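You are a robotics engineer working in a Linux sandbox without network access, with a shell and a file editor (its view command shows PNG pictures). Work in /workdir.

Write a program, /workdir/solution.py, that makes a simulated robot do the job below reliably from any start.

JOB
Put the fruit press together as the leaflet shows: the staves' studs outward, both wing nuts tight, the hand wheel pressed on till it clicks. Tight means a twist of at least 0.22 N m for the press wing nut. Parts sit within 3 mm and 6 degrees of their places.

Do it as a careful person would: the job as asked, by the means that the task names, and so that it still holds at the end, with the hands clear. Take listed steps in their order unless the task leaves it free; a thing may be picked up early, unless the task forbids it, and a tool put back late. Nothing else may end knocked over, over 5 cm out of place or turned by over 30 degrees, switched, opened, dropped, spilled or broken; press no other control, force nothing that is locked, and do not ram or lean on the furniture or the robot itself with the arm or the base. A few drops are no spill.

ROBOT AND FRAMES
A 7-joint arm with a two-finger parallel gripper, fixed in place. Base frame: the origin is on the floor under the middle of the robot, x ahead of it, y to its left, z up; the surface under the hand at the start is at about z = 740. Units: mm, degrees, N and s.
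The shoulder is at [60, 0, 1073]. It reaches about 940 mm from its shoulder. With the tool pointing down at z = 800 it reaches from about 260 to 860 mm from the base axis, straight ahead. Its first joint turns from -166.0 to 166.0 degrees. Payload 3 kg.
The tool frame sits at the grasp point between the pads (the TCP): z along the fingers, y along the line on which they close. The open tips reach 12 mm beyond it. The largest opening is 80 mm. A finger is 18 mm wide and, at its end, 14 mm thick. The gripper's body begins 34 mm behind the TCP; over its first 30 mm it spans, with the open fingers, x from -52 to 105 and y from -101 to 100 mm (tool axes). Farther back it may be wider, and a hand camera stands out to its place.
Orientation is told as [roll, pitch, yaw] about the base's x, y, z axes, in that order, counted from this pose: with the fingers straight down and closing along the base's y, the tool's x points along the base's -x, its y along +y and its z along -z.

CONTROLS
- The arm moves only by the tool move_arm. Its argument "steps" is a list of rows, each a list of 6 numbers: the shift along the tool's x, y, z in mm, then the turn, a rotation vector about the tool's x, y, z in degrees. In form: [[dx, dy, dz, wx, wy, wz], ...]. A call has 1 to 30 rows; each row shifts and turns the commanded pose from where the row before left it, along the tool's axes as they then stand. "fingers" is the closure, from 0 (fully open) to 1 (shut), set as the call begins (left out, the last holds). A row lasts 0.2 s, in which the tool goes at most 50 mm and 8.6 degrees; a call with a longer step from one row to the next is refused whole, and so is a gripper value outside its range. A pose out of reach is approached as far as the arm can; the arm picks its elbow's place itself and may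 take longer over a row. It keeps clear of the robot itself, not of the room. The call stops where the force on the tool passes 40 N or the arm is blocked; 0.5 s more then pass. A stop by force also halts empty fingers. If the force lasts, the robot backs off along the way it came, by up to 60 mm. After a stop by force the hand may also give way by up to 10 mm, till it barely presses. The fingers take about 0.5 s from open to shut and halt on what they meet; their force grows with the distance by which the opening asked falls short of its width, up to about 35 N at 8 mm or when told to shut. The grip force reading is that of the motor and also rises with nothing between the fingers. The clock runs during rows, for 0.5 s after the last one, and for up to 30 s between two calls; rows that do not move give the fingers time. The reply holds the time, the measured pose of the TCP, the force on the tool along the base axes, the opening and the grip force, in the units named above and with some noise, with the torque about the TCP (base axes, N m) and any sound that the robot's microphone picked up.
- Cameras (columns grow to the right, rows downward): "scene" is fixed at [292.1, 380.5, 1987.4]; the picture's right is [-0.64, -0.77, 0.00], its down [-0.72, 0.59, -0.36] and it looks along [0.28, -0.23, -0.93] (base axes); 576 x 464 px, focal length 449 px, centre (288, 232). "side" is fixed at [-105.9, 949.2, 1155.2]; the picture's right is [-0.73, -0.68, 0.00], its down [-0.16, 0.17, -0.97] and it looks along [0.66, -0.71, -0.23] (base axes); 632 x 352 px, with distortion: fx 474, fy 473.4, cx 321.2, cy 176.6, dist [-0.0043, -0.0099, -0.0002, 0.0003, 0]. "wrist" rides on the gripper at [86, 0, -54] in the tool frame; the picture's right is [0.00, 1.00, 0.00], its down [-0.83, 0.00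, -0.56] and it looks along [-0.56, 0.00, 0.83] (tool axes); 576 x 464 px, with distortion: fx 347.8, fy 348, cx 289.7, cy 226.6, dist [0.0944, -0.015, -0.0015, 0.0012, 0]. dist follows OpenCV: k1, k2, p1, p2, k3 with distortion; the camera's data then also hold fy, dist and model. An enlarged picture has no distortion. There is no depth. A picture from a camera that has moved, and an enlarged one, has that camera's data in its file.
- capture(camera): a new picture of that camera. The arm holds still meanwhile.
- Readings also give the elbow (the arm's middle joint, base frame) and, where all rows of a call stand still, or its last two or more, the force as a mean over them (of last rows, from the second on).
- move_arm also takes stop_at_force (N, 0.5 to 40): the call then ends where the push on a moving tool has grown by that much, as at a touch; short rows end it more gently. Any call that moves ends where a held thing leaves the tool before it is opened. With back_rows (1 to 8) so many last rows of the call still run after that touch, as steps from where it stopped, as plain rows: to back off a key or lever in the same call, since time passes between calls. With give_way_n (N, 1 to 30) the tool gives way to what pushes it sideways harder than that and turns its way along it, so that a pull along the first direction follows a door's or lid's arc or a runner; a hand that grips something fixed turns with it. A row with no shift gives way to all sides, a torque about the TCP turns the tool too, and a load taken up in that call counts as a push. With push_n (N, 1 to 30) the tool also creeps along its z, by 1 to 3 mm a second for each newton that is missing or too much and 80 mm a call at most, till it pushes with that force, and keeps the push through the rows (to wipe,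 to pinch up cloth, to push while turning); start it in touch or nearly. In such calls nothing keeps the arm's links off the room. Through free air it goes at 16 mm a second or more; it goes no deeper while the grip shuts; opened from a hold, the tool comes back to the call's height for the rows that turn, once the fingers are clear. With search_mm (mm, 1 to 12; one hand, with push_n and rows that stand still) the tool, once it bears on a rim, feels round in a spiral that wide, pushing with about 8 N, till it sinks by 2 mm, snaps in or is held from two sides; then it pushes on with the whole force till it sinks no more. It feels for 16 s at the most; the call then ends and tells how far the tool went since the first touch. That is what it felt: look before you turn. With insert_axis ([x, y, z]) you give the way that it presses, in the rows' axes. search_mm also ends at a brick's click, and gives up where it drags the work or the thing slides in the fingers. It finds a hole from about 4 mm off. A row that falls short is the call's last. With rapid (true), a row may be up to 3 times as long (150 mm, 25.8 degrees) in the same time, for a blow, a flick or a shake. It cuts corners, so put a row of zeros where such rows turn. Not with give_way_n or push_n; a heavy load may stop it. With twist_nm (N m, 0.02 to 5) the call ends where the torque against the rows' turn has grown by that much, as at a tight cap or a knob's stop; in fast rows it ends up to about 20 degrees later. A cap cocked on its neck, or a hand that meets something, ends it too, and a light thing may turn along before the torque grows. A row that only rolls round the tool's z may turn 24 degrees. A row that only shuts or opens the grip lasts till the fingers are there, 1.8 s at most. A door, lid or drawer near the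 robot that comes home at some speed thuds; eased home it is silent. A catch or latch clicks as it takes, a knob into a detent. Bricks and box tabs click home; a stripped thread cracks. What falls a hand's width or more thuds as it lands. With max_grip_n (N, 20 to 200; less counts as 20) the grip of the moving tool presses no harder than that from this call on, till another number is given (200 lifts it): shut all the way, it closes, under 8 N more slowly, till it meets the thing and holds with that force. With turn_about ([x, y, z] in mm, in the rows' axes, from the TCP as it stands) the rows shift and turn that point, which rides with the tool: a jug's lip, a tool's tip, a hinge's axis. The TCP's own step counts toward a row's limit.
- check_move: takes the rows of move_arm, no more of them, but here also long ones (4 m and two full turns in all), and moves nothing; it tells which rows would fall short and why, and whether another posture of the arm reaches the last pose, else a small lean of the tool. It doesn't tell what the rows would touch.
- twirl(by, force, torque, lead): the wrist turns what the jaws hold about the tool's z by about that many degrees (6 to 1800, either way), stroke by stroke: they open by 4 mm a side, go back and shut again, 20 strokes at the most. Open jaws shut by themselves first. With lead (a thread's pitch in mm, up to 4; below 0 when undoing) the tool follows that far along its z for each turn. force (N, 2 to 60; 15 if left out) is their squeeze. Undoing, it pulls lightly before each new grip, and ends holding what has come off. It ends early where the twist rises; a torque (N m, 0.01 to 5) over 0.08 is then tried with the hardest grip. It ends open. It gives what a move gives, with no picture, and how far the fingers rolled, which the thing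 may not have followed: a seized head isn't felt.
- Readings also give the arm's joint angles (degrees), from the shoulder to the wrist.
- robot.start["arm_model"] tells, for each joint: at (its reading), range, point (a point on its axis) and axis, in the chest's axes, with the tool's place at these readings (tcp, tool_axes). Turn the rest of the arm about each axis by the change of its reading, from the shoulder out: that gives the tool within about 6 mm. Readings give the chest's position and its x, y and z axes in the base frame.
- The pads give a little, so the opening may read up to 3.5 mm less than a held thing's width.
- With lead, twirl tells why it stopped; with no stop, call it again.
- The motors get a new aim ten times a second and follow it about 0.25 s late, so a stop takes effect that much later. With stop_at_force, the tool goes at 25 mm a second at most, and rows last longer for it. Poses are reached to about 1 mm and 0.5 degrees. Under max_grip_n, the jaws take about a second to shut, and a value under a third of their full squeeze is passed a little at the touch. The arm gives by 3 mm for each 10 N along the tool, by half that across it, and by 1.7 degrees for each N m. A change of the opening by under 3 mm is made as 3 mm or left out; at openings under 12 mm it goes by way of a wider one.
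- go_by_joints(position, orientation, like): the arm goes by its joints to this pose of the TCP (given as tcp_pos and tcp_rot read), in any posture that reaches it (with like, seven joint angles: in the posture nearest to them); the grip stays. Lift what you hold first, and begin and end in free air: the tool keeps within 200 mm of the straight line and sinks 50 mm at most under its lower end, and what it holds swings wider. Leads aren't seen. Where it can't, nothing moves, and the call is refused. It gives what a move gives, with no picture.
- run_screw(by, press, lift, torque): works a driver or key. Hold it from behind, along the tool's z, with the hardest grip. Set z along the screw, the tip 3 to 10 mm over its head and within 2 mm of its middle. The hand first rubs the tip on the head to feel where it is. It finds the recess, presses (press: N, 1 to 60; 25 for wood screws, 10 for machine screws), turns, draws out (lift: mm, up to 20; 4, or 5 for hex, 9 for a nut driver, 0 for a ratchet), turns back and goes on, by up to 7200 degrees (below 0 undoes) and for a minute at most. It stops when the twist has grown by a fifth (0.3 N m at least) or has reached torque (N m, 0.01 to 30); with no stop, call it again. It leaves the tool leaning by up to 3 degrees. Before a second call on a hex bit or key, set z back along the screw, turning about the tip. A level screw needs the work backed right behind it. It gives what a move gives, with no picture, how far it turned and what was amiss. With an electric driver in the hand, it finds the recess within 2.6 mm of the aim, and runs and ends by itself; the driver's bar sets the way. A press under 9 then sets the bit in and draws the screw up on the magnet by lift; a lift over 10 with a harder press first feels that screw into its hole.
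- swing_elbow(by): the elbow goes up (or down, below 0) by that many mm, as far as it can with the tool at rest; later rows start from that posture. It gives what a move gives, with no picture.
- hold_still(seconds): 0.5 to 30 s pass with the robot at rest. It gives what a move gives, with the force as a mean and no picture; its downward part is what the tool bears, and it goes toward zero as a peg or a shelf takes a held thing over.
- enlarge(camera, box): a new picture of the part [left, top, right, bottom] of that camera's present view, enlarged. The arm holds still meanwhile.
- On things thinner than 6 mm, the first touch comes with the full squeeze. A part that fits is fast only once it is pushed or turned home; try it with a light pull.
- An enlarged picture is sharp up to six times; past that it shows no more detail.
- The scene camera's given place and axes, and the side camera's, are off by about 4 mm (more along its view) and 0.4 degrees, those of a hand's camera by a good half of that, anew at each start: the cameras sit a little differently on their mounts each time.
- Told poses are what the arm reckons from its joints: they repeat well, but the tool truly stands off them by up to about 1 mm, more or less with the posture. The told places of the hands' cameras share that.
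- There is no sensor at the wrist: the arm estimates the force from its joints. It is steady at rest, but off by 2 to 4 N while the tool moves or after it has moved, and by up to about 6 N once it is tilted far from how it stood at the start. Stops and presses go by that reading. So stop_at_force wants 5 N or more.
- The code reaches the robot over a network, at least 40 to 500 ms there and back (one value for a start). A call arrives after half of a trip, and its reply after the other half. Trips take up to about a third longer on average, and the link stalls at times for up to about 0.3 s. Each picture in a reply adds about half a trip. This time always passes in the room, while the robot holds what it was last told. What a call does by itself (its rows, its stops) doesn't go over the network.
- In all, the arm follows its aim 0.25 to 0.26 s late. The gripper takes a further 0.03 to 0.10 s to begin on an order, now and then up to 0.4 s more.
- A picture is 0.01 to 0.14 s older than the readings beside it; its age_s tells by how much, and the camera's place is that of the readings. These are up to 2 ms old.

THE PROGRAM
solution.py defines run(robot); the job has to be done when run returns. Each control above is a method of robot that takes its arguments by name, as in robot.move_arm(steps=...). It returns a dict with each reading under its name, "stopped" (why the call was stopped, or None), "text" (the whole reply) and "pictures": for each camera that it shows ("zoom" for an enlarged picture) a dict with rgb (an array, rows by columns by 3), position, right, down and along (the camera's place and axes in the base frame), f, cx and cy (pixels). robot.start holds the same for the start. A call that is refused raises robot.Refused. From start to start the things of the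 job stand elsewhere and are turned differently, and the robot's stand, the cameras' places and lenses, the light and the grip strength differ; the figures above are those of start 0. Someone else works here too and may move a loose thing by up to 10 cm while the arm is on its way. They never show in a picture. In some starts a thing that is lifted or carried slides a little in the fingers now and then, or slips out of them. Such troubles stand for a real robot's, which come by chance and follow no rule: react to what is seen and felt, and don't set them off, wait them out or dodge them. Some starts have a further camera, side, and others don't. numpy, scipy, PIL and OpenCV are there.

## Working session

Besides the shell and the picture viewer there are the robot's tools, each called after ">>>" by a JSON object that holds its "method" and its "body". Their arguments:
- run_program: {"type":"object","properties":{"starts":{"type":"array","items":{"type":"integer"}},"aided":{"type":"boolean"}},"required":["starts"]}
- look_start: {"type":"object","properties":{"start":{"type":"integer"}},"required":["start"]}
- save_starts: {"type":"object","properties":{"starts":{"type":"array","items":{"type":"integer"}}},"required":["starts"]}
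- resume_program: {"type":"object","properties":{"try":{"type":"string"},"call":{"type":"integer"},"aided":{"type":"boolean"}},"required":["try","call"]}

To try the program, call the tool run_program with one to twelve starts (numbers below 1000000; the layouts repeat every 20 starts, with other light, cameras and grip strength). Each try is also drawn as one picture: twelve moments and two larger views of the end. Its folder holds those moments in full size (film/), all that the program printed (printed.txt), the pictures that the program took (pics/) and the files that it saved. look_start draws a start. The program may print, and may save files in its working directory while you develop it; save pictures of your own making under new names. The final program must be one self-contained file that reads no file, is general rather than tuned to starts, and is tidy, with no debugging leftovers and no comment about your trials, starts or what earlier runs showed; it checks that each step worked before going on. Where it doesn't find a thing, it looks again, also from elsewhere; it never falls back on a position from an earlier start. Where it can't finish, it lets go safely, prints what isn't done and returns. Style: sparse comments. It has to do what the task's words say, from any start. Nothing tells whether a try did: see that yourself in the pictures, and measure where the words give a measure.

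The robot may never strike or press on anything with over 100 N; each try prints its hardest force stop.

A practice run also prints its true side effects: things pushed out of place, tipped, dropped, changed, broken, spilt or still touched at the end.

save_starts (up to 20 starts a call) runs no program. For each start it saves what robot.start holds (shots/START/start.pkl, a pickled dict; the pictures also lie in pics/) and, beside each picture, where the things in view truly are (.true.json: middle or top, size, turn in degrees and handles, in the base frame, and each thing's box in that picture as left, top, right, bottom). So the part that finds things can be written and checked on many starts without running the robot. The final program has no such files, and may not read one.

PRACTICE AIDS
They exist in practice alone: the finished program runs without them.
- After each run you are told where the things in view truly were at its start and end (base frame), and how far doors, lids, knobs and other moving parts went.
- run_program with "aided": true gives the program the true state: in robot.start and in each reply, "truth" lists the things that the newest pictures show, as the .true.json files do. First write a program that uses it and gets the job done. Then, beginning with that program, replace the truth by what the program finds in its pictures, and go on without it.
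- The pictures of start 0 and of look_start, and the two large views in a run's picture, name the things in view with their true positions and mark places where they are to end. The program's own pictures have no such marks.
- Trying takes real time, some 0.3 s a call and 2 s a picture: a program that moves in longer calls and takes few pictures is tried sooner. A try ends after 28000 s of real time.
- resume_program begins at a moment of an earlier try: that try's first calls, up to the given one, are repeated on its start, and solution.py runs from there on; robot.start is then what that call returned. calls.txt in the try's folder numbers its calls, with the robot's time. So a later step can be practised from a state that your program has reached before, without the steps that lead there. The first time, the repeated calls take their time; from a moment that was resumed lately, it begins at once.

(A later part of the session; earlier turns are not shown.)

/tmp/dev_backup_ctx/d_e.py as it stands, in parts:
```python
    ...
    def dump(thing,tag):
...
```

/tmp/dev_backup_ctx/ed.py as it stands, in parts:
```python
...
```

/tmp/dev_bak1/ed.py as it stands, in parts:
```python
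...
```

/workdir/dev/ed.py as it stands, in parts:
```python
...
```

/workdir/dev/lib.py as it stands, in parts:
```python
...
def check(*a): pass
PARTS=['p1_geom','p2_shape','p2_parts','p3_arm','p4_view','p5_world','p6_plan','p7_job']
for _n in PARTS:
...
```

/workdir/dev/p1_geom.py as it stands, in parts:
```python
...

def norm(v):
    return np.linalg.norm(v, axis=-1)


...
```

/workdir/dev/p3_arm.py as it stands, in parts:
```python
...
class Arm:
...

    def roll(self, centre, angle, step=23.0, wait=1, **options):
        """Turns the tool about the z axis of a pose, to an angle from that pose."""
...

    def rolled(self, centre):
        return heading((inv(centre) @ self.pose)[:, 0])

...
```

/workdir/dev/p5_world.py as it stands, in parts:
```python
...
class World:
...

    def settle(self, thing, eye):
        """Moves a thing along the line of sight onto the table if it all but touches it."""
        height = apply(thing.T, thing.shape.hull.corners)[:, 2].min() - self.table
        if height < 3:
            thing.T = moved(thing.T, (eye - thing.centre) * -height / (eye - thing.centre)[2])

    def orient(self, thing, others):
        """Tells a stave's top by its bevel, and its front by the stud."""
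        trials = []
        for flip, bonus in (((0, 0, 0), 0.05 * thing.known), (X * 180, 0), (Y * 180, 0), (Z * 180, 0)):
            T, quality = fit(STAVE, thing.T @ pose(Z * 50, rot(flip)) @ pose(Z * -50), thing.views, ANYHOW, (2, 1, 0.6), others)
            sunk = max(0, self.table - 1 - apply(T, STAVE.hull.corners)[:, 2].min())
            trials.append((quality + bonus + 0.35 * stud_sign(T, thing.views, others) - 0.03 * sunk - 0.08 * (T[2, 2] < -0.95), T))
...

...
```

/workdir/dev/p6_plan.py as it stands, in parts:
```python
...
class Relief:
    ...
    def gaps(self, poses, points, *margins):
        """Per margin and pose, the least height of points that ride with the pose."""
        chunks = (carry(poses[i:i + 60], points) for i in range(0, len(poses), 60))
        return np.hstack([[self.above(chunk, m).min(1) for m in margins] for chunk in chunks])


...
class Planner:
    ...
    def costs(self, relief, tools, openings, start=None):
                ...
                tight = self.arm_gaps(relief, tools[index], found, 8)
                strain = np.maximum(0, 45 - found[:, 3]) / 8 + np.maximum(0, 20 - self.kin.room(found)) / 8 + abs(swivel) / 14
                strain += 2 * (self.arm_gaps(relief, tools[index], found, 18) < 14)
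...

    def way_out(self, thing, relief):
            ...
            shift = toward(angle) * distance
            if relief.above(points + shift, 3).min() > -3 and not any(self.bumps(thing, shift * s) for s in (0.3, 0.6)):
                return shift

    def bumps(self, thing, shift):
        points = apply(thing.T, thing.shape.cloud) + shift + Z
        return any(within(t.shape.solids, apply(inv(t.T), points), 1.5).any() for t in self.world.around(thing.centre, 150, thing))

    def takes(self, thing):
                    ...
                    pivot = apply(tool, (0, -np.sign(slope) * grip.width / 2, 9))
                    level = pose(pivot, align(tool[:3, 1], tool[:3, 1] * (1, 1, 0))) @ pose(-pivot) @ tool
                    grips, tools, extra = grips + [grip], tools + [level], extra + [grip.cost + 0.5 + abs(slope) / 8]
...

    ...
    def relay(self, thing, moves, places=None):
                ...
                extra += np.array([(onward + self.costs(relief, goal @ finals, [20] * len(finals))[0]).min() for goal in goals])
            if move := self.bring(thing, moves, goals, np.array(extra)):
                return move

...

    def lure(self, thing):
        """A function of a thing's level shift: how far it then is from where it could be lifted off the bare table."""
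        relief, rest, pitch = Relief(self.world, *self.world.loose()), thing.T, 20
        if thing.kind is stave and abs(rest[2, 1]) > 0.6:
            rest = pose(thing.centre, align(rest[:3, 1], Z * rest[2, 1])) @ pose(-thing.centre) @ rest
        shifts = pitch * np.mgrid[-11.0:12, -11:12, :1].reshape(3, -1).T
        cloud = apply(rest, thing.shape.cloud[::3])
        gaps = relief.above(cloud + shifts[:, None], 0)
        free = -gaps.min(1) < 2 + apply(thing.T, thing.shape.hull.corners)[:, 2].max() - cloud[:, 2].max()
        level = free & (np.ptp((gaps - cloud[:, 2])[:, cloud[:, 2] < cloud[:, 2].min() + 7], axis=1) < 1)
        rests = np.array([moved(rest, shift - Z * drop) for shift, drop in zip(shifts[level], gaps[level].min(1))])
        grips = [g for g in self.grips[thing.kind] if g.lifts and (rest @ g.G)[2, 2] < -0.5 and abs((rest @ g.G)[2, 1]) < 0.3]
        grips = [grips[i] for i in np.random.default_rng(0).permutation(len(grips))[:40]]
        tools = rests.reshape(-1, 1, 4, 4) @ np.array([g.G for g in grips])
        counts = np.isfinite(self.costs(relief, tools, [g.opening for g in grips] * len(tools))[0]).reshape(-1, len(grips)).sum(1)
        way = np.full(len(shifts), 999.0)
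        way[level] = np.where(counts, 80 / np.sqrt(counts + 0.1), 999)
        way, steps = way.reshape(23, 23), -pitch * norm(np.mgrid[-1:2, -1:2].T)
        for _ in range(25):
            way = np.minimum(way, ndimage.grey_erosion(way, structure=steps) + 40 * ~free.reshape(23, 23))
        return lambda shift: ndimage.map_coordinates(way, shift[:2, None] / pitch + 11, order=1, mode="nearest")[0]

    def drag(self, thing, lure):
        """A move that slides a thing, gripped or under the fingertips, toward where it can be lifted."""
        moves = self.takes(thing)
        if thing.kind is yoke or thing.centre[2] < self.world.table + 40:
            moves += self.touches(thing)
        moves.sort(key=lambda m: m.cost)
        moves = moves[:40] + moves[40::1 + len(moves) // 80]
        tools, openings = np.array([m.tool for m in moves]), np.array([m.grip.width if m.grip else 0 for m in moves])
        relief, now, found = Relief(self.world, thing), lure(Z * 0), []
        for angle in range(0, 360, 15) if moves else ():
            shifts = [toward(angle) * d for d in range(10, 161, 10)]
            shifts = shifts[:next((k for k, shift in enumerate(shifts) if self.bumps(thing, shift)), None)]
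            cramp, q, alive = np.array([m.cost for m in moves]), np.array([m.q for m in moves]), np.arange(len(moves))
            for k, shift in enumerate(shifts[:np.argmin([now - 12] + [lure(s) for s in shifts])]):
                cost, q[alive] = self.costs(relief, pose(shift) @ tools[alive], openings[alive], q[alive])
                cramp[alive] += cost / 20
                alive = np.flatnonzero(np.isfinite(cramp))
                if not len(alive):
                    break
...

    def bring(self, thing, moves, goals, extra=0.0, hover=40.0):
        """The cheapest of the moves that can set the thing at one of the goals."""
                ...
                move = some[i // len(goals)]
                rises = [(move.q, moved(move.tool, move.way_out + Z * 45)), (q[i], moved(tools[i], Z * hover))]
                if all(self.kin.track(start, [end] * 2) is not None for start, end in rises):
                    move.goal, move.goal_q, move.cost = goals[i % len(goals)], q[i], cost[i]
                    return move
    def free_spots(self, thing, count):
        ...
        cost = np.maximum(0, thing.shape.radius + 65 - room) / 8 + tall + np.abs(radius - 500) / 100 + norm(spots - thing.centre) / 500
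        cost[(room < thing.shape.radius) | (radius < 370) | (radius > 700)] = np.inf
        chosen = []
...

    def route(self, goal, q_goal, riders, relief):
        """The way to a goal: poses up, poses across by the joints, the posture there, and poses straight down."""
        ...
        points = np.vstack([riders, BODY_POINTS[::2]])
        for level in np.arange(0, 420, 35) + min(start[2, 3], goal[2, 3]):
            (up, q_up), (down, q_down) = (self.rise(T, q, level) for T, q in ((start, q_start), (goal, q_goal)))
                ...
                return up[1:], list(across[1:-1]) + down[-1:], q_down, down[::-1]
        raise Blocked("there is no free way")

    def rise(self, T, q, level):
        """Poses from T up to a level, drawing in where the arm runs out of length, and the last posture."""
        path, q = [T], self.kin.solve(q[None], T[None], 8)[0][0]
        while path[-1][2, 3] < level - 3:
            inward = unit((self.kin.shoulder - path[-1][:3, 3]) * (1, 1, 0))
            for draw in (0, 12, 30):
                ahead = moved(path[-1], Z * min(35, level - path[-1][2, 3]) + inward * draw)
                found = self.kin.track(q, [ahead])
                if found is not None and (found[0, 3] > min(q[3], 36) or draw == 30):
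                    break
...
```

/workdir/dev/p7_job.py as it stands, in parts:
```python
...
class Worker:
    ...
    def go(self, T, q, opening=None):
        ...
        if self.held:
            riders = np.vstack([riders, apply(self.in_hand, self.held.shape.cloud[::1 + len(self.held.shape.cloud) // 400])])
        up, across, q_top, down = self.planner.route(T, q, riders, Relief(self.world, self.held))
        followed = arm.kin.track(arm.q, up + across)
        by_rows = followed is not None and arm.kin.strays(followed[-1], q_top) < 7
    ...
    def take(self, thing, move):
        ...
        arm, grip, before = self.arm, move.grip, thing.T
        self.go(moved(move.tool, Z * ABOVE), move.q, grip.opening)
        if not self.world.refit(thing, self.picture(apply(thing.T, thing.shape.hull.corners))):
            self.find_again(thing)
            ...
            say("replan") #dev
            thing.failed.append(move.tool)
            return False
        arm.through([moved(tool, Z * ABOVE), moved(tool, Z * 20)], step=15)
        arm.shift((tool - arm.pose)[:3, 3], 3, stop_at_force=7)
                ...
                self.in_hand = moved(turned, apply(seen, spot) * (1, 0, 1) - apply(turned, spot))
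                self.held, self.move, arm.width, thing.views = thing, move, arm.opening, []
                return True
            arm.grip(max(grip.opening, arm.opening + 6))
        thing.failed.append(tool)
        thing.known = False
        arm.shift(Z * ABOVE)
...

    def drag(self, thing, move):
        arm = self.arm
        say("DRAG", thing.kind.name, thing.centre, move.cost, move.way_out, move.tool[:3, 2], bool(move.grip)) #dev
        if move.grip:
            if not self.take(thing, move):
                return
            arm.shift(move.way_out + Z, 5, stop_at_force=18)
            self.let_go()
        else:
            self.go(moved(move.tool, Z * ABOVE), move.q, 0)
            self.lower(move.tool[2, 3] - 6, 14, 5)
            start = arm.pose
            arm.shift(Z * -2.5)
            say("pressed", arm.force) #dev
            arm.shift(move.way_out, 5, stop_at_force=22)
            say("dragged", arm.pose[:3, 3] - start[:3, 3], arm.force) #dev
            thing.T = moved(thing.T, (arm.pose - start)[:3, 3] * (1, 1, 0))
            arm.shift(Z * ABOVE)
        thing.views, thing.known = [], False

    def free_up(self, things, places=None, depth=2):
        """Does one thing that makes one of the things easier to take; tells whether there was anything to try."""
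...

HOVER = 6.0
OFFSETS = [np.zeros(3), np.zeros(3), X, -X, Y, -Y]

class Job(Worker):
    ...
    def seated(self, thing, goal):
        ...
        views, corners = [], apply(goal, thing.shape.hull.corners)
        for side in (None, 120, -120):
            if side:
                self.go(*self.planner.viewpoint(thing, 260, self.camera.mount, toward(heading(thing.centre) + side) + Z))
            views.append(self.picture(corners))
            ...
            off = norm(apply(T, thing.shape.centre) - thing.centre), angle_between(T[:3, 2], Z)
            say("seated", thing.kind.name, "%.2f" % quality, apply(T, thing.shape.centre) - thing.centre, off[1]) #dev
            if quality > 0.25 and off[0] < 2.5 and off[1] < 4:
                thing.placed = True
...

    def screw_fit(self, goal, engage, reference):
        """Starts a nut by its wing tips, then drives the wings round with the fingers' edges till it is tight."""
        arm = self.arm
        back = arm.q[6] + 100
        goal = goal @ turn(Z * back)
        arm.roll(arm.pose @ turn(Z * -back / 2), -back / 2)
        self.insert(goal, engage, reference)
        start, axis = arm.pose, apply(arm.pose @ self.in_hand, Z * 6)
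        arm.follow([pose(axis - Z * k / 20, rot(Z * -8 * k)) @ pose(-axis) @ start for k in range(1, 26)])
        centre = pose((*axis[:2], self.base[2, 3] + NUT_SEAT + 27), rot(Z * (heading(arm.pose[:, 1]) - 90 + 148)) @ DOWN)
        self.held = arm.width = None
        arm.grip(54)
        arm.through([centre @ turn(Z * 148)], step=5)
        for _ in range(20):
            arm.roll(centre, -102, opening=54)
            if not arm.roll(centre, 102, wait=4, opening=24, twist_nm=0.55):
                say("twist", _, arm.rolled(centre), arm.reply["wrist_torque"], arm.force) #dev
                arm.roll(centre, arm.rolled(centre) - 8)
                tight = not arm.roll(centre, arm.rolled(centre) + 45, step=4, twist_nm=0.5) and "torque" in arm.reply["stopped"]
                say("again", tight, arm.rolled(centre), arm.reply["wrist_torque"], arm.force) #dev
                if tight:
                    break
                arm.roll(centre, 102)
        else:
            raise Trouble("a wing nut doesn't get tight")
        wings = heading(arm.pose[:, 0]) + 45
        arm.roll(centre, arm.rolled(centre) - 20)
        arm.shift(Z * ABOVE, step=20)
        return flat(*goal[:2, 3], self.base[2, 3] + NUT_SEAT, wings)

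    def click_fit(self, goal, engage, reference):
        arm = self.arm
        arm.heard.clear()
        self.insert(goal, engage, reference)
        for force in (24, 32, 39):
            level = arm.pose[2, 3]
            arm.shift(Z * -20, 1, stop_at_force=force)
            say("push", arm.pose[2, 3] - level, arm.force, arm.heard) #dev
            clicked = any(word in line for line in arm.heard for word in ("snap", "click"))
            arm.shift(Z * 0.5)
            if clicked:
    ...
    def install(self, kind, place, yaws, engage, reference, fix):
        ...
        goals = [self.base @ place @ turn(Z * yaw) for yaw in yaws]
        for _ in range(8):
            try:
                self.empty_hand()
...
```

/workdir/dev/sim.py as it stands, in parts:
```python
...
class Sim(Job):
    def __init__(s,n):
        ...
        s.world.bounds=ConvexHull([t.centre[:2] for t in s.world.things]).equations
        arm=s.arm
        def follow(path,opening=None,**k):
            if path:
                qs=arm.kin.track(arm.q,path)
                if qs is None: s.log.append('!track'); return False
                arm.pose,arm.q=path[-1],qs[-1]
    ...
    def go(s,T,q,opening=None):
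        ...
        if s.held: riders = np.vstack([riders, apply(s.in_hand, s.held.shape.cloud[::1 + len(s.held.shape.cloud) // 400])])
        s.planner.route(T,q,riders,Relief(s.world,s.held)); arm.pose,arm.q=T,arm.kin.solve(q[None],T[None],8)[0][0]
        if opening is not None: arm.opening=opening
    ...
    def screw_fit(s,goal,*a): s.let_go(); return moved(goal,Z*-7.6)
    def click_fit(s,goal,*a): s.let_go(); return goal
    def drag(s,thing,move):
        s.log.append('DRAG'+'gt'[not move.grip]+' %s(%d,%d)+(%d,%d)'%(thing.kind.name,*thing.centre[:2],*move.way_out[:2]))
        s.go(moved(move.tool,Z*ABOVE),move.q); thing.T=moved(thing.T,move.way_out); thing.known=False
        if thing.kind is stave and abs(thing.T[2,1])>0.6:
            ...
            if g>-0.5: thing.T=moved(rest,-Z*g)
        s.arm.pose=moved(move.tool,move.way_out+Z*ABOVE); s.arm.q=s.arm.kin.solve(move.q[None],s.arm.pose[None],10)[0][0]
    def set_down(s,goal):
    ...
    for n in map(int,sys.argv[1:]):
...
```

```bash
cd /workdir; cat >> dev/sim.py <<'E'
        pickle.dump(([(t.kind.name,t.T,t.placed) for t in s.world.things],s.arm.q,s.arm.pose,s.held and s.world.things.index(s.held)),open('/tmp/end%d.pkl'%n,'wb'))
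def ended(n):
    s=Sim(n); things,s.arm.q,s.arm.pose,h=pickle.load(open('/tmp/end%d.pkl'%n,'rb')); s.world.things=[Thing(KS[k],T) for k,T,p in things]
    for t,(k,T,p) in zip(s.world.things,things): t.placed,t.known=p,True
    return s
E
export OMP_NUM_THREADS=1; (timeout 560 python3 dev/sim.py 19 > /tmp/s0.txt 2>&1 & timeout 560 python3 dev/sim.py 13 3 > /tmp/s1.txt 2>&1; wait); grep "^13" /tmp/s1.txt | cut -c480-; cat > /tmp/t3.py <<'E'
import sys; sys.path.insert(0,'/workdir/dev')
from top import *
ns=list(map(int,sys.argv[1:])); sheet([top(ended(n).world,0.7,(450,1000,-150,650)) for n in ns],'/tmp/a.png',3,1,ns)
for n in ns:
    s=ended(n); P=s.planner
    for t in s.world.loose():
        if t.kind is stave:
            L=inv(s.base)@t.T; lure=P.lure(t)
            with s.world.supposing([u for u in s.world.loose() if u is not t]+[u for u in s.world.things if u.placed]):
                print(n,apply(inv(s.base),t.centre).round(),L[:3,1],L[:3,2],'bare lifts',len(P.lifts(t)),'touch',len(P.touches(t)),'lure',P.lure(t)(Z*0),'free',[a for a in range(0,360,15) if not P.bumps(t,toward(a)*10)])
E
python3 /tmp/t3.py 19 13 3
```

```text
19 [162.  95.   7.] [-0. -0.  1.] [ 0.06 -1.   -0.  ] bare lifts 0 touch 63 lure 999.0 free [0, 15, 30, 45, 60, 75, 90, 105, 120, 135, 150, 165, 180, 195, 210, 225, 240, 255, 270, 285, 300, 315, 330, 345]
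13 [-33. 148.  38.] [-0.01 -0.07 -1.  ] [ 0.99  0.12 -0.02] bare lifts 198 touch 1266 lure 145.44021424858485 free [0, 15, 30, 45, 60, 75, 90, 105, 120, 135, 150, 165, 180, 195, 270, 285, 300, 315, 330, 345]
3 [ 42. 169.   6.] [ 0.11  0.01 -0.99] [ 0.54 -0.84  0.05] bare lifts 0 touch 413 lure 184.56127838710927 free []
```

View /tmp/a.png

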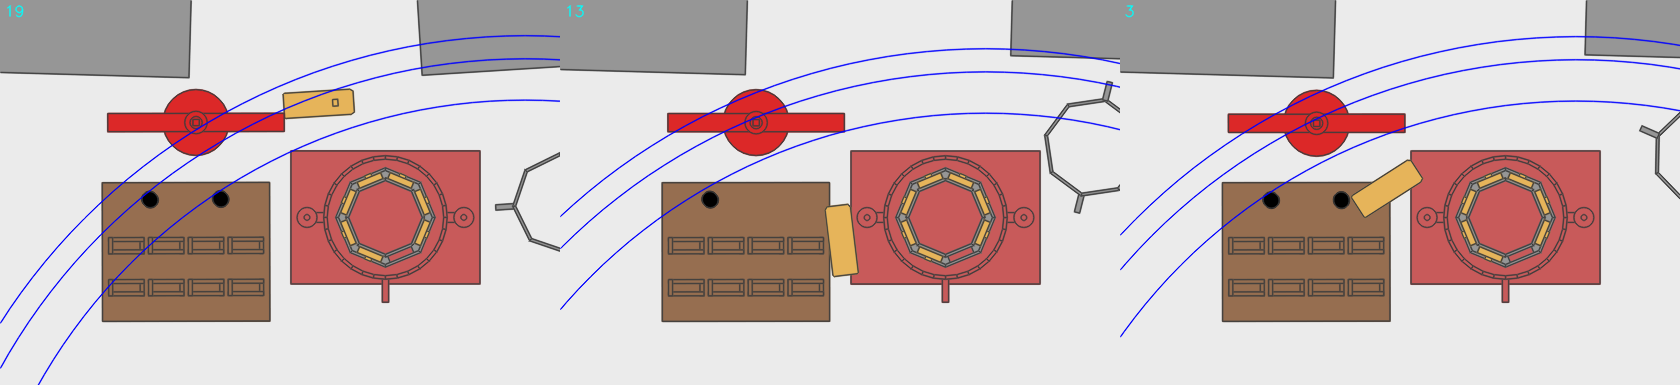

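```bash
cd /workdir; cat > /tmp/e5.py <<'E'
import sys; sys.path.insert(0,'/workdir/dev')
from ed import edit
edit('p6_plan',
(('    def lure(self','    def bring('),
'''    def lure(self, thing):
        """A function of a thing's shift and turn: how far it then is from where it could be lifted off the bare table."""
        relief, rest = Relief(self.world, *self.world.loose()), thing.T
        if thing.kind is stave and abs(rest[2, 1]) > 0.6:
            rest = about(thing.centre, align(rest[:3, 1], Z * rest[2, 1])) @ rest
        grips = [g for g in self.grips[thing.kind] if g.lifts and (rest @ g.G)[2, 2] < -0.5 and abs((rest @ g.G)[2, 1]) < 0.3]
        grips = [grips[i] for i in np.random.default_rng(0).permutation(len(grips))[:40]]
        shifts = 20 * np.mgrid[-10.0:11, -10:11, :1].reshape(3, -1).T
        way, free = np.full((5, len(shifts)), 999.0), np.zeros((5, len(shifts)), bool)
        for k in range(5):
            turned = about(thing.centre, rot(Z * 25 * (k - 2))) @ rest
            cloud = apply(turned, thing.shape.cloud[::3])
            gaps = relief.above(cloud + shifts[:, None], 0)
            free[k] = -gaps.min(1) < 2 + apply(thing.T, thing.shape.hull.corners)[:, 2].max() - cloud[:, 2].max()
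            level = free[k] & (np.ptp((gaps - cloud[:, 2])[:, cloud[:, 2] < cloud[:, 2].min() + 7], axis=1) < 1)
            tools = [moved(turned, shift - Z * drop) @ g.G for shift, drop in zip(shifts[level], gaps[level].min(1)) for g in grips]
            counts = np.isfinite(self.costs(relief, tools, [g.opening for g in grips] * level.sum())[0]).reshape(level.sum(), len(grips)).sum(1)
            way[k, level] = np.where(counts, 80 / np.sqrt(counts + 0.1), 999)
        way, steps = way.reshape(5, 21, 21), -norm(np.mgrid[-1:2, -1:2, -1:2].T * (50, 20, 20)).T
        for _ in range(25):
            way = np.minimum(way, ndimage.grey_erosion(way, structure=steps) + 40 * ~free.reshape(way.shape))
        return lambda shift, yaw: ndimage.map_coordinates(way, [[yaw / 25 + 2], *(shift[:2, None] / 20 + 10)], order=1, mode="nearest")[0]

    def drag(self, thing, lure):
        """A move that slides a thing, gripped or under the fingertips, toward where it can be lifted."""
        moves = self.takes(thing)
        if thing.kind is yoke or thing.centre[2] < self.world.table + 45:
            moves += self.touches(thing)
        moves.sort(key=lambda m: m.cost)
        moves = moves[:40] + moves[40::1 + len(moves) // 80]
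        tools, openings = np.array([m.tool for m in moves]), np.array([m.grip.width if m.grip else 0 for m in moves])
        relief, enough, found = Relief(self.world, thing), lure(Z * 0, 0) - 12, []
        for angle, rate in itertools.product(range(0, 360, 15) if moves else (), (0, 0.5, -0.5)):
            steps = [(toward(angle) * d, rate * d) for d in range(10, 101 if rate else 161, 10)]
            slides = [pose(shift) @ about(thing.centre, rot(Z * yaw)) for shift, yaw in steps]
            left = [lure(*step) for step in steps]
            cramp, q = np.array([m.cost for m in moves]) + 3 * bool(rate), np.array([m.q for m in moves])
            for k, slide in enumerate(slides[:np.argmin([enough] + left)]):
                alive = np.flatnonzero(np.isfinite(cramp))
                if not len(alive) or self.bumps(thing, slide):
                    break
                cost, q[alive] = self.costs(relief, slide @ tools[alive], openings[alive], q[alive])
                cramp[alive] += cost / 20
                if k and left[k] < enough and np.isfinite(cramp.min()):
                    found.append((cramp.min() + left[k] / 6, moves[cramp.argmin()], slide))
        start, best = thing.T, None
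        for cost, move, slide in sorted(found, key=lambda f: f[0])[:12]:
            thing.T = slide @ start
            cost -= min(5, len(self.lifts(thing)) / 2)
            thing.T = start
            if best is None or cost < best.cost:
                best = Move(move.grip, move.tool, move.q, cost, None)
                best.goal = slide @ start
        return best

'''),
('self.bumps(thing, shift * s)','self.bumps(thing, pose(shift * s))'),
('''    def bumps(self, thing, shift):
        points = apply(thing.T, thing.shape.cloud) + shift + Z''','''    def bumps(self, thing, slide):
        points = apply(slide @ thing.T, thing.shape.cloud) + Z'''),
('pose(pivot, align(tool[:3, 1], tool[:3, 1] * (1, 1, 0))) @ pose(-pivot) @ tool','about(pivot, align(tool[:3, 1], tool[:3, 1] * (1, 1, 0))) @ tool'),
("        chunks = (carry(poses[i:i + 60], points) for i in range(0, len(poses), 60))\n","        chunks = (carry(poses[i:i + 60], points) for i in range(0, len(poses), 60))\n"),
)
edit('p1_geom',('def norm(v)','def about(point, R):\n    return pose(point - R @ point, R)\n\n\ndef norm(v)'))
edit('p7_job',
('pose(axis - Z * k / 20, rot(Z * -8 * k)) @ pose(-axis) @ start','pose(Z * -k / 20) @ about(axis, rot(Z * -8 * k)) @ start'),
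(('    def drag(self, thing, move):\n        arm','    def free_up'),
'''    def drag(self, thing, move):
        """Slides a thing along the table."""
        arm, slide = self.arm, move.goal @ inv(thing.T)
        say("DRAG", thing.kind.name, thing.centre, "%.1f" % move.cost, "to", apply(slide, thing.centre), rotvec(slide[:3, :3])[2], move.tool[:3, 2], bool(move.grip)) #dev
        if move.grip:
            if self.take(thing, move):
                arm.through([moved(slide @ arm.pose, Z)], 5, stop_at_force=18)
                self.let_go()
        else:
            self.go(moved(move.tool, Z * ABOVE), move.q, 0)
            if self.lower(move.tool[2, 3] - 6, 14, 5) < 12:
                arm.shift(Z * -2.5)
                start = arm.pose
                say("pressed", arm.force) #dev
                arm.through([slide @ moved(start, Z * -1.5)], 5, stop_at_force=22)
                say("dragged", arm.pose[:3, 3] - start[:3, 3], arm.force) #dev
                thing.T = arm.pose @ inv(start) @ thing.T
            arm.shift(Z * ABOVE)
        thing.views, thing.known = [], False

'''))
edit('p5_world',
(('    def settle(self','    def orient'),'''    def settle(self, thing, eye):
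        """Moves a thing along the line of sight onto the table if it all but touches it, and out of the press and the rack."""
        ray, cloud = (eye - thing.centre) / (eye - thing.centre)[2], apply(thing.T, thing.shape.cloud)
        height = cloud[:, 2].min() - self.table
        for lift in np.arange(10.0) - height * (height < 3):
            if not any(within(t.shape.solids, apply(inv(t.T), cloud + ray * lift), 1.2).any() for t in self.all(press) + self.all(rack) if t is not thing):
                break
        else:
            lift = -height * (height < 3)
        thing.T = moved(thing.T, ray * lift)

'''))
edit('sim',
("'+' %s(%d,%d)+(%d,%d)'%(thing.kind.name,*thing.centre[:2],*move.way_out[:2]))".replace("'+' %s","+' %s",1),"+' %s(%d,%d)+(%d,%d,%d)'%(thing.kind.name,*thing.centre[:2],*(apply(move.goal,thing.shape.centre)-thing.centre)[:2],rotvec((move.goal@inv(thing.T))[:3,:3])[2]))"),
("thing.T=moved(thing.T,move.way_out); thing.known=False","slide=move.goal@inv(thing.T); thing.T=move.goal; thing.known=False"),
("moved(move.tool,move.way_out+Z*ABOVE)","moved(slide@move.tool,Z*ABOVE)"),
("        arm=s.arm\n        def follow","        for t in s.world.loose():\n            if t.kind is stave: s.world.settle(t,t.centre+Z)\n        arm=s.arm\n        def follow"),
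)
E
python3 /tmp/e5.py; cat > /tmp/k5.py <<'E'
import sys; sys.path.insert(0,'/workdir/dev')
from sim import *
s=ended(13); P=s.planner; t=[t for t in s.world.loose() if t.kind is stave][0]
m=P.relay(t,P.lifts(t)); print(m.cost,m.q,m.tool[:3,2],m.goal_q,'now',s.arm.q, s.arm.pose[:3,3])
for T,q in ((moved(m.tool,Z*ABOVE),m.q),(m.goal@m.grip.G,m.goal_q),(s.arm.pose,s.arm.q)):
    p,qq=P.rise(T,q,1200); print(len(p),p[-1][:3,3],qq,P.arm_gaps(Relief(s.world),p[-1][None],qq[None],26))
E
export OMP_NUM_THREADS=1;  python3 /tmp/k5.py; (timeout 560 python3 dev/sim.py 19 > /tmp/s0.txt 2>&1 & timeout 560 python3 dev/sim.py 3 13 > /tmp/s1.txt 2>&1; wait); cat /tmp/s0.txt /tmp/s1.txt | uniq -c | cut -c6-1100
```

```text
5.322200484088707 [ -26.97   36.     -2.05  112.78 -129.76   10.66  -44.2 ] [ 0.46 -0.43 -0.78] [  13.7    27.36   -0.52  136.96 -102.27   33.78  -24.16] now [-30.61  34.63   1.4  119.94 -46.2   10.32  52.32] [ 612.39 -266.62  791.96]
12 [ 610.04 -264.95 1200.  ] [ -17.11   -8.77   -7.25  122.86  -25.49   30.63 -150.09] [492.03]
14 [ 527.25   66.3  1200.  ] [ 18.89 -26.62   0.14 134.85 -42.03  59.51 -97.88] [505.94]
13 [ 612.39 -266.62 1200.  ] [-45.73  -1.42  21.8  106.49  -9.32  57.67  17.32] [510.92]
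 1 19 OK 167s DRAGt stave(895,252)+(-42,42,0) DRAGt stave(679,353)+(-50,0,0) DRAGt stave(852,294)+(0,20,-10) sta(546,353)21>(305,479)L DRAGt stave(852,314)+(-20,34,0) DRAGt stave(629,353)+(-160,0,0) DRAGt stave(583,688)+(-154,-41,0) | rin(455,43)2* sta(622,486)4* sta(525,559)9>(413,-356) sta(415,-355)3* sta(340,444)7>(342,493) sta(340,494)2* sta(469,353)8>(342,443) sta(340,444)3* sta(501,288)8>(417,343) sta(415,344)2* sta(429,647)6>(367,394) sta(365,394)3* sta(547,208)4>(415,294)L sta(415,344)5>(417,343) sta(415,344)3* yok(826,470)19>(390,369) sle(716,434)6>(415,-355) DRAGt stave(832,349)+(-15,25,0) DRAGt stave(817,375)+(-5,19,0) DRAGt stave(812,394)+(-21,21,-15) DRAGt stave(791,415)+(0,40,-19) sta(791,455)21>(438,196) sta(440,194)2* hoo(710,-53)4* sle(415,-355)5* sle(716,535)6* yok(390,369)3* nut(845,-92)14>(537,-133) nut(537,-133)5* nut(397,-196)10>(486,-258) nut(486,-258)5* whe(687,-309)1*
 1 3 OK 40s sta(826,151)8>(330,-368)L sle(716,334)6>(342,620) | rin(517,-154)2* sta(733,269)6>(501,-118)L sta(466,-154)8>(464,-155) sta(466,-154)2* sta(505,235)8>(464,-155) sta(466,-154)4* sta(367,432)7>(368,394) sta(367,395)2* sta(366,-404)6>(364,-405) sta(366,-404)3* sta(387,235)6>(368,394) sta(367,395)2* sta(498,111)7>(365,397) sta(367,395)2* sta(525,477)9>(368,394) sta(367,395)3* sta(636,531)12>(381,381)L sta(417,345)7>(418,344) sta(417,345)3* hoo(780,-180)2* sle(342,620)5* sle(716,435)4* yok(826,370)3* nut(509,-310)8>(488,-257) nut(488,-257)5* nut(643,-354)8>(496,-254) nut(496,-254)5* whe(797,-407)3*
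 8 Trying again: there is no free way.
 1 13 FAIL stave 8: the stave doesn't stay in its place 66s sta(642,-564)6>(591,108)L sle(744,-269)6>(-45,-528) DRAGt stave(748,-517)+(-60,-35,0) sta(687,-552)17>(732,106) DRAGt stave(934,-111)+(-113,113,0) | rin(258,-379)2* sta(732,108)2* sta(449,-198)8>(271,-458) sta(273,-457)4* sta(555,73)7>(555,70) sta(555,73)2* sta(821,1)8>(557,74) sta(555,73)2* sta(625,-108)8>(555,70) sta(555,73)2* sta(684,-77)14>(555,35) sta(555,37)4* sta(800,-244)11>(557,39) sta(555,37)2* sta(641,-290)10
```

```bash
cd /workdir; cat > /tmp/k6.py <<'E'
import sys; sys.path.insert(0,'/workdir/dev')
from sim import *
s=ended(13); P=s.planner; t=[t for t in s.world.loose() if t.kind is stave][0]
print(s.arm.q, s.arm.pose[:3,3])
m=P.relay(t,P.lifts(t))
for T,q in ((moved(m.tool,Z*25),m.q),(moved(m.goal@m.grip.G,Z*20),m.goal_q),(s.arm.pose,s.arm.q)):
    p,qq=P.rise(T,q,1100); print(np.array([x[:3,3] for x in p]).round().tolist(),P.kin.track(q,p).round().tolist())
E
OMP_NUM_THREADS=1 python3 /tmp/k6.py
```

```text
[-30.61  34.63   1.4  119.94 -46.2   10.32  52.32] [ 612.39 -266.62  791.96]
[[610.0, -265.0, 815.0], [610.0, -265.0, 850.0], [610.0, -265.0, 885.0], [610.0, -265.0, 920.0], [610.0, -265.0, 955.0], [610.0, -265.0, 990.0], [610.0, -265.0, 1025.0], [610.0, -265.0, 1060.0], [610.0, -265.0, 1095.0], [610.0, -265.0, 1100.0]] [[-25.0, 33.0, -4.0, 114.0, -126.0, 9.0, -48.0], [-22.0, 28.0, -9.0, 117.0, -118.0, 6.0, -55.0], [-18.0, 24.0, -14.0, 120.0, -107.0, 4.0, -66.0], [-15.0, 19.0, -18.0, 123.0, -93.0, 3.0, -81.0], [-15.0, 14.0, -17.0, 127.0, -78.0, 4.0, -97.0], [-17.0, 9.0, -14.0, 130.0, -65.0, 7.0, -111.0], [-19.0, 5.0, -10.0, 131.0, -54.0, 10.0, -122.0], [-20.0, 1.0, -8.0, 131.0, -45.0, 13.0, -131.0], [-20.0, -2.0, -7.0, 130.0, -38.0, 17.0, -138.0], [-19.0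, -3.0, -7.0, 130.0, -37.0, 18.0, -139.0]]
[[527.0, 66.0, 778.0], [527.0, 66.0, 813.0], [527.0, 66.0, 848.0], [527.0, 66.0, 883.0], [527.0, 66.0, 918.0], [527.0, 66.0, 953.0], [527.0, 66.0, 988.0], [527.0, 66.0, 1023.0], [527.0, 66.0, 1058.0], [527.0, 66.0, 1093.0], [527.0, 66.0, 1100.0]] [[14.0, 24.0, -1.0, 139.0, -100.0, 33.0, -27.0], [13.0, 18.0, -1.0, 141.0, -95.0, 33.0, -33.0], [13.0, 12.0, -0.0, 144.0, -89.0, 33.0, -40.0], [13.0, 6.0, -0.0, 146.0, -83.0, 33.0, -47.0], [13.0, 0.0, 0.0, 147.0, -77.0, 34.0, -55.0], [13.0, -5.0, 1.0, 148.0, -70.0, 36.0, -62.0], [14.0, -10.0, 1.0, 148.0, -64.0, 38.0, -69.0], [15.0, -14.0, 1.0, 148.0, -59.0, 41.0, -75.0], [16.0, -18.0, 0.0, 147.0, -54.0, 44.0, -81.0], [17.0, -21.0, 0.0, 145.0, -50.0, 48.0, -86.0], [17.0, -22.0, 0.0, 144.0, -49.0, 48.0, -87.0]]
[[612.0, -267.0, 792.0], [612.0, -267.0, 827.0], [612.0, -267.0, 862.0], [612.0, -267.0, 897.0], [612.0, -267.0, 932.0], [612.0, -267.0, 967.0], [612.0, -267.0, 1002.0], [612.0, -267.0, 1037.0], [612.0, -267.0, 1072.0], [612.0, -267.0, 1100.0]] [[-31.0, 35.0, 1.0, 120.0, -46.0, 10.0, 52.0], [-34.0, 30.0, 5.0, 122.0, -43.0, 14.0, 49.0], [-37.0, 25.0, 9.0, 123.0, -39.0, 17.0, 45.0], [-40.0, 21.0, 13.0, 124.0, -35.0, 20.0, 40.0], [-42.0, 17.0, 16.0, 125.0, -30.0, 24.0, 36.0], [-43.0, 13.0, 18.0, 124.0, -26.0, 28.0, 32.0], [-45.0, 9.0, 20.0, 123.0, -21.0, 32.0, 29.0], [-45.0, 6.0, 21.0, 122.0, -18.0, 36.0, 26.0], [-46.0, 4.0, 21.0, 120.0, -15.0, 40.0, 23.0], [-46.0, 2.0, 22.0, 117.0, -13.0, 44.0, 21.0]]
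```

```bash
cd /workdir; cat > /tmp/k6.py <<'E'
import sys; sys.path.insert(0,'/workdir/dev')
from sim import *
s=ended(13); P=s.planner; t=[t for t in s.world.loose() if t.kind is stave][0]
s.held=t; s.in_hand=inv(s.arm.pose)@t.T; print(s.in_hand.round(1), apply(inv(s.base),s.arm.pose[:3,3]))
grip=Grip(inv(s.in_hand),36,0,False,True)
m=P.relay(t,[Move(grip,s.arm.pose,s.arm.q,0,np.zeros(3))])
for T,q in ((moved(m.goal@m.grip.G,Z*20),m.goal_q),):
    p,qq=P.rise(T,q,1200); print(np.array([x[:3,3] for x in p]).round().tolist(),P.kin.track(q,p).round().tolist())
    qu=P.rise(s.arm.pose,s.arm.q,1200)[1]; qs=np.linspace(qu,qq,12); print(P.kin.forward(qs)[0][:,:3,3].round())
E
OMP_NUM_THREADS=1 python3 /tmp/k6.py
```

```text
[[ 0.   0.3 -0.9 15.5]
 [-1.   0.   0.  -0. ]
 [-0.   0.9  0.3  6.4]
 [ 0.   0.   0.   1. ]] [-69.82 144.76  51.99]
[[246.0, -431.0, 780.0], [246.0, -431.0, 815.0], [246.0, -431.0, 850.0], [246.0, -431.0, 885.0]] [[-86.0, 27.0, 11.0, 149.0, -25.0, -14.0, -7.0], [-96.0, 20.0, 20.0, 151.0, -28.0, -8.0, -5.0], [-115.0, 16.0, 39.0, 152.0, -30.0, -2.0, -4.0], [-140.0, 13.0, 66.0, 154.0, -25.0, 4.0, -8.0]]
[[ 612. -267. 1200.]
 [ 590. -312. 1159.]
 [ 561. -352. 1119.]
 [ 527. -386. 1081.]
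 [ 491. -413. 1044.]
 [ 452. -434. 1011.]
 [ 412. -447.  980.]
 [ 374. -454.  953.]
 [ 337. -455.  930.]
 [ 304. -450.  911.]
 [ 273. -442.  896.]
 [ 246. -431.  885.]]
```

```bash
cd /workdir; cat > /tmp/e6.py <<'E'
import sys; sys.path.insert(0,'/workdir/dev')
from ed import edit
edit('p6_plan',
(('    def route(self','        for level in'),'''    def route(self, start, q_start, goal, q_goal, riders, relief):
        """The way to a goal, if there is one: poses up, poses across by the joints, the posture there, and poses straight down."""
        points = np.vstack([riders, BODY_POINTS[::2]])
'''),
('        raise Blocked("there is no free way")\n',''),
('            inward = unit((self.kin.shoulder - path[-1][:3, 3]) * (1, 1, 0))\n','            inward = unit((self.kin.shoulder - path[-1][:3, 3]) * (1, 1, 0)) * np.sign(100 - q[3])\n'),
('if found is not None and (found[0, 3] > min(q[3], 36) or draw == 30):','if found is not None and (min(q[3], 36) < found[0, 3] < max(q[3], 152) or draw == 30):'),
('drawing in where the arm runs out of length','giving way where the arm is stretched or folded'),
('strain = np.maximum(0, 45 - found[:, 3]) / 8 +','strain = np.maximum(0, np.abs(found[:, 3] - 92) - 47) / 8 +'),
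(('                rises = [(move.q','                    move.goal, move.goal_q'),
'''                lifted, over = moved(move.tool, move.way_out + Z * 25), moved(tools[i], Z * hover)
                ends = [self.kin.track(start, [end] * 2) for start, end in ((move.q, moved(lifted, Z * 20)), (q[i], over))]
                riders = apply(inv(move.grip.G), thing.shape.sparse)
                if all(end is not None for end in ends) and self.route(lifted, move.q, over, q[i], riders, relief):
'''),
('            if move := self.bring(thing, moves, goals, np.array(extra)):','''            tight, loose = relief.gaps(np.array(goals), thing.shape.sparse, 25, 60)
            if move := self.bring(thing, moves, goals, np.where(tight < -1, np.inf, np.array(extra) + 3 * (loose < -1))):'''),
('cost[(room < thing.shape.radius) |','cost[(room < 45) |'),
)
edit('p7_job',
(('            riders = np.vstack([riders, apply(self.in_hand','        followed = '),
'''            riders = np.vstack([riders, apply(self.in_hand, self.held.shape.sparse)])
        way = self.planner.route(arm.pose, arm.q, T, q, riders, Relief(self.world, self.held))
        if not way:
            raise Blocked("there is no free way")
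        up, across, q_top, down = way
'''))
edit('sim',
('        s.planner.route(T,q,riders,Relief(s.world,s.held)); arm.pose','        if not s.planner.route(arm.pose,arm.q,T,q,riders,Relief(s.world,s.held)): raise Blocked("no way")\n        arm.pose'))
E
python3 /tmp/e6.py; sed -n 60,140p dev/p2_shape.py; grep -n "cloud\[::" dev/p*.py | cut -c1-170
```

```text
                    a, b = self.corners[np.delete(self.mesh.simplices[face], k)]
                    n = max(1, round(norm(b - a) / step))
                    rows += [(a + (b - a) * (i + 0.5) / n, unit(b - a), normals[face], normals[other]) for i in range(n)]
        p, _, n1, n2 = np.array(rows).transpose(1, 0, 2)
        bend = (n1 * n2).sum(1)[:, None]
        in1, in2 = unit(n1 * bend - n2), unit(n2 * bend - n1)
        buried = within(others, p + 0.2 * (n1 + in1)) & within(others, p + 0.2 * (n2 + in2))
        for n, inward in ((n1, in1), (n2, in2)):
            buried |= within(others, p - 0.2 * inward - 0.07 * n) & ~within(others, p - 0.2 * inward + 0.07 * n)
        return [row for row, hidden in zip(rows, buried) if not hidden]

    def skin(self, step):
        points = []
        for face in self.corners[self.mesh.simplices]:
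            a, b, c = np.roll(face, -np.argmin(norm(np.roll(face, 1, 0) - np.roll(face, -1, 0))), 0)
            far = np.linspace(b, c, int(norm(c - b) / step) + 2)
            points.append(np.linspace(a, far, int(norm(far - a).max() / step) + 2).reshape(-1, 3))
        return np.vstack(points)

    def grazed(self, points, eye):
        ray = eye - points
        along = np.clip(((self.centre - points) * ray).sum(1) / (ray * ray).sum(1), 0, 1)
        return norm(points + along[:, None] * ray - self.centre) < self.radius

    def hides(self, points, eye):
        hidden = self.grazed(points, eye)
        if hidden.any():
            height = points[hidden] @ self.planes[:, :3].T + self.planes[:, 3] + 0.05
            rate = (eye - points[hidden]) @ self.planes[:, :3].T + 1e-9
            cut = -height / rate
            hidden[hidden] = np.where(rate < 0, cut, 0).max(1, initial=0) < np.minimum(np.where(rate > 0, cut, 1).min(1), 1)
        return hidden


class Shape:
    """A rigid body of convex solids, with points along its edges and along level circles (marks).

    The solids have the colour named by tint, the plain ones have any other."""

    def __init__(self, solids, plain=(), marks=(), tint=None, step=3.0):
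        self.tint = tint
        self.tinted = [Solid(s) for s in solids]
        self.solids = self.tinted + [Solid(s) for s in plain]
        corners = np.vstack([s.corners for s in self.solids])
        self.hull = Solid(corners[ConvexHull(corners).vertices])
        self.centre, self.radius = self.hull.centre, self.hull.radius
        rows = [row for solid in self.solids for row in solid.bare_edges(step, [s for s in self.solids if s is not solid])]
        for r, z, at, up in marks:
            rows += [(c, unit(np.cross(Z, c - (*at, z))), Z * up, Z * up) for c in circle(r, z, max(12, round(6.3 * r / step)), at)]
        self.points, self.tangents, self.n1, self.n2 = np.array(rows).transpose(1, 0, 2)
        bend = (self.n1 * self.n2).sum(1)
        self.sharp = (bend < 0.9) | (bend > 0.99999)
        self.coloured = within(self.tinted, self.points, -0.01) & (bend < 0.99999) & bool(tint)
        grain = max(4.0, step)
        skin = np.vstack([corners, self.points] + [s.skin(grain) for s in self.solids])
        self.cloud = skin[np.unique((skin / grain).round(), axis=0, return_index=True)[1]]

    def hides(self, T, points, eye, solids=None):
        back = inv(T)
        points, eye = apply(back, points), apply(back, eye)
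        hidden = np.zeros(len(points), bool)
        if self.hull.grazed(points, eye).any():
            for solid in solids or self.solids:
                hidden |= solid.hides(points, eye)
        return hidden

    def seen(self, T, eye):
        """Indices of the edge points that show from the eye."""
        ray = apply(inv(T), eye) - self.points
        f1, f2 = (ray * self.n1).sum(1) > 0, (ray * self.n2).sum(1) > 0
        index = np.flatnonzero((f1 ^ f2) | (f1 & f2 & self.sharp))
        return index[~self.hides(T, apply(T, self.points[index]), eye)]


dev/p5_world.py:85:        points = apply(T, shape.cloud[::1 + len(shape.cloud) // 300])
dev/p6_plan.py:284:            cloud = apply(turned, thing.shape.cloud[::3])
dev/p6_plan.py:365:        relief, points = Relief(self.world), apply(thing.T, thing.shape.cloud[::1 + len(thing.shape.cloud) // 60])
```

```bash
cd /workdir; cat > /tmp/e7.py <<'E'
import sys; sys.path.insert(0,'/workdir/dev')
from ed import edit
edit('p2_shape',('return_index=True)[1]]\n\n    def hides(self, T','return_index=True)[1]]\n        self.sparse = self.cloud[::1 + len(self.cloud) // 400]\n\n    def hides(self, T'))
edit('p5_world',('shape.cloud[::1 + len(shape.cloud) // 300]','shape.sparse'))
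edit('p6_plan',('thing.shape.cloud[::3]','thing.shape.sparse'),('thing.shape.cloud[::1 + len(thing.shape.cloud) // 60]','thing.shape.sparse[::6]'))
edit('sim',("print(res,' '.join(s.log)[:1100],flush=True)","print(res,'moves',len(s.log),'drags',sum('DRAG' in l for l in s.log),'L',sum(l[-1]=='L' for l in s.log),':',' '.join(s.log),flush=True)"))
E
python3 /tmp/e7.py; export OMP_NUM_THREADS=1; (python3 dev/sim.py 13 0 1 2 3 4 5 6 7 8 > /tmp/s0.txt 2>&1 & python3 dev/sim.py 19 9 10 11 12 14 15 16 17 18 > /tmp/s1.txt 2>&1; wait); cat /tmp/s0.txt /tmp/s1.txt | uniq -c | cut -c6- | cut -d'|' -f1 | cut -c1-330
```

```text
Still running in the background as job /tmp/bash_jobs.1000/a909b290b55e (pid 7019).
```

```bash
cd /workdir; cat > /tmp/e8.py <<'E'
import sys; sys.path.insert(0,'/workdir/dev')
from ed import edit
edit('p3_arm',
(('    def roll(self','    def rolled'),'''    def roll(self, by):
        """Turns the tool about its z axis."""
        n = int(abs(by) / 23) + 1
        return self.note(self.robot.move_arm(steps=[[0, 0, 0, 0, 0, float(by / n)]] * n))

'''))
edit('p7_job',
(('    def screw_fit(self','    def click_fit'),
'''    def screw_fit(self, goal, engage, reference):
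        """Starts a nut by its wing tips and then tightens it."""
        arm, thing = self.arm, self.held
        back = arm.q[6] + 100
        goal = goal @ turn(Z * back)
        arm.roll(-back)
        self.insert(goal, engage, reference)
        start, axis = arm.pose, apply(arm.pose @ self.in_hand, Z * 6)
        arm.follow([pose(Z * -k / 20) @ about(axis, rot(Z * -8 * k)) @ start for k in range(1, 26)])
        self.held = None
        arm.grip(54)
        tight = self.tighten(np.array([*axis[:2], self.base[2, 3] + NUT_SEAT + 27]))
        goal = flat(*goal[:2, 3], self.base[2, 3] + NUT_SEAT, heading(arm.pose[:, 0]) + 45)
        arm.roll(-20)
        arm.shift(Z * ABOVE, step=20)
        if not tight and self.seated(thing, goal):
            raise Trouble("a wing nut doesn't get tight")
        return goal

    def tighten(self, over):
        """Drives a nut's wings round with the fingers' edges, half a turn a stroke; tells whether the twist has risen."""
        arm = self.arm
        centre = pose(over, rot(Z * (heading(arm.pose[:, 1]) - 90 + 148)) @ DOWN)
        for _ in range(18):
            arm.grip(54)
            arm.through([centre @ turn(Z * arm.rolled(centre))], step=5)
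            arm.roll(-102 - arm.rolled(centre))
            arm.through([centre @ turn(Z * -102)], step=5)
            arm.grip(24)
            twist, log = 0, []
            while arm.rolled(centre) < 99 and gap(arm.pose, centre)[0] < 6 and len(log) < 20:
                arm.roll(min(102 - arm.rolled(centre), 10 if twist > 0.3 else 34))
                twist = abs(arm.reply["wrist_torque"][2])
                log.append(twist)
                if twist > TIGHT: say("stroke", _, np.array(log) * 10, arm.force) #dev
                if twist > TIGHT:
                    return True
            say("stroke", _, np.array(log) * 10, arm.force) #dev
        return False

'''),
('HOVER = 6.0\n','HOVER, TIGHT = 6.0, 0.75\n'),
('''        for side in (None, 120, -120):
            if side:
                self.go(*self.planner.viewpoint(thing, 260, self.camera.mount, toward(heading(thing.centre) + side) + Z))''',
'''        outside = heading(goal[:3, 1] if thing.kind is stave else self.arm.kin.shoulder - thing.centre)
        for side in (None, 50, -50):
            if side:
                self.go(*self.planner.viewpoint(thing, 260, self.camera.mount, toward(outside + side) + Z))'''),
('''off[1]) #dev
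            if quality > 0.25 and off[0] < 2.5 and off[1] < 4:''','''off[1], stud_sign(T, views, others) if thing.kind is stave else "") #dev
            if quality > 0.25 and off[0] < 2.5 and off[1] < 4 and (thing.kind is not stave or stud_sign(T, views, others) > 0.15):'''),
('        for _ in range(8):\n            try:','        for _ in range(12):\n            try:'),
('''        self.go(moved(move.tool, Z * ABOVE), move.q, grip.opening)
''','''        thing.failed.append(move.tool)
        self.go(moved(move.tool, Z * ABOVE), move.q, grip.opening)
'''),
('''            thing.failed.append(move.tool)
            return False''','''            return False'''),
('''        thing.failed.append(tool)
        thing.known = False''','''        thing.known = False'''),
('self.held, self.move, arm.width, thing.views = thing, move, arm.opening, []','self.held, self.move, arm.width, thing.views, thing.failed = thing, move, arm.opening, [], []'),
('''        for force in (24, 32, 39):
            level = arm.pose[2, 3]
            arm.shift(Z * -20, 1, stop_at_force=force)''','''        for force, step in ((24, 1), (32, 1), (39, 1), (39, 4)):
            level = arm.pose[2, 3] #dev
            arm.shift(Z * -20, step, stop_at_force=force)'''),
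)
E
python3 /tmp/e8.py; cat /tmp/s0.txt /tmp/s1.txt | uniq -c | cut -c6- | cut -d'|' -f1 | cut -c1-330
```

```text
 1 13 OK 74s moves 33 drags 2 L 3 : sta(642,-564)6>(591,108)L sle(744,-269)6>(-45,-528) DRAGt stave(748,-517)+(-60,-35,0) sta(687,-552)17>(732,106) DRAGt stave(934,-111)+(-113,113,0) 
 1 0 OK 56s moves 32 drags 1 L 4 : sta(822,185)14>(425,-345)L DRAGt stave(685,608)+(-106,-28,0) 
 1 1 FAIL stave 8: no stave could be taken 55s moves 19 drags 2 L 1 : sle(716,237)5>(340,520) DRAGt stave(807,70)+(18,67,0) 
 1 2 OK 39s moves 29 drags 1 L 2 : DRAGt stave(914,125)+(-42,-42,0) 
 1 3 OK 40s moves 31 drags 0 L 3 : sta(826,151)8>(330,-368)L sle(716,334)6>(342,620) 
 1 4 OK 59s moves 33 drags 2 L 3 : sle(716,437)6>(340,569) DRAGt stave(806,152)+(35,-60,0) sta(841,91)9>(355,-344)L DRAGt stave(858,215)+(-20,34,0) 
 1 5 OK 68s moves 36 drags 2 L 6 : sta(854,89)11>(354,-344)L sle(691,461)6>(340,620) DRAGt stave(555,193)+(-138,80,0) DRAGt stave(733,362)+(15,-25,0) 
 1 6 OK 66s moves 35 drags 2 L 4 : sle(715,435)5>(339,444) sle(716,336)5>(440,-330) DRAGt stave(888,115)+(20,34,-20) sta(908,149)12>(375,584)L DRAGt stave(821,175)+(35,35,-24) sta(856,210)19>(338,-480) 
 1 7 OK 33s moves 30 drags 0 L 4 : 
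 1 8 OK 51s moves 33 drags 1 L 6 : DRAGt yoke(956,120)+(-40,-69,0) 
 1 19 OK 173s moves 40 drags 10 L 2 : DRAGt stave(895,252)+(-42,42,0) DRAGt stave(679,353)+(-50,0,0) DRAGt stave(852,294)+(0,20,-10) sta(546,353)21>(305,479)L DRAGt stave(852,314)+(-20,34,0) DRAGt stave(629,353)+(-160,0,0) DRAGt stave(583,688)+(-154,-41,0) 
 1 9 OK 63s moves 33 drags 3 L 2 : sta(873,222)17>(466,-230)L DRAGt stave(728,309)+(17,10,0) DRAGt stave(552,469)+(-115,31,0) DRAGt stave(745,319)+(25,15,0) sle(715,385)9>(341,-405) 
 1 10 OK 76s moves 33 drags 2 L 1 : sle(717,536)6>(466,-279) sle(716,435)10>(616,-254) DRAGt stave(585,695)+(-112,-65,0) DRAGt yoke(825,497)+(-25,-43,0) 
 1 11 OK 45s moves 32 drags 1 L 4 : sta(820,132)13>(289,-405)L sta(835,252)10>(341,517) DRAGt stave(648,210)+(-57,-15,0) 
 1 12 OK 43s moves 31 drags 1 L 2 : sta(824,105)5>(390,419)L DRAGt stave(579,260)+(-86,-50,-49) 
 1 14 OK 85s moves 33 drags 3 L 2 : sle(717,435)6>(340,619) DRAGt stave(817,435)+(-10,-17,0) DRAGt stave(678,276)+(20,0,0) sle(717,335)6>(339,-455) DRAGt stave(807,418)+(0,-50,25) 
 1 15 OK 46s moves 30 drags 1 L 1 : whe(834,5)8>(415,-354) DRAGt stave(841,184)+(19,-5,0) sta(860,179)24>(339,618) 
 1 16 OK 48s moves 31 drags 2 L 3 : DRAGt stave(859,42)+(0,-50,-24) 
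 1 17 OK 53s moves 32 drags 1 L 1 : yok(898,189)14>(340,-479) sle(715,435)7>(465,-154) sta(720,499)10>(514,-481) sle(715,335)9>(340,620) DRAGt stave(842,393)+(-56,-56,0) 
```

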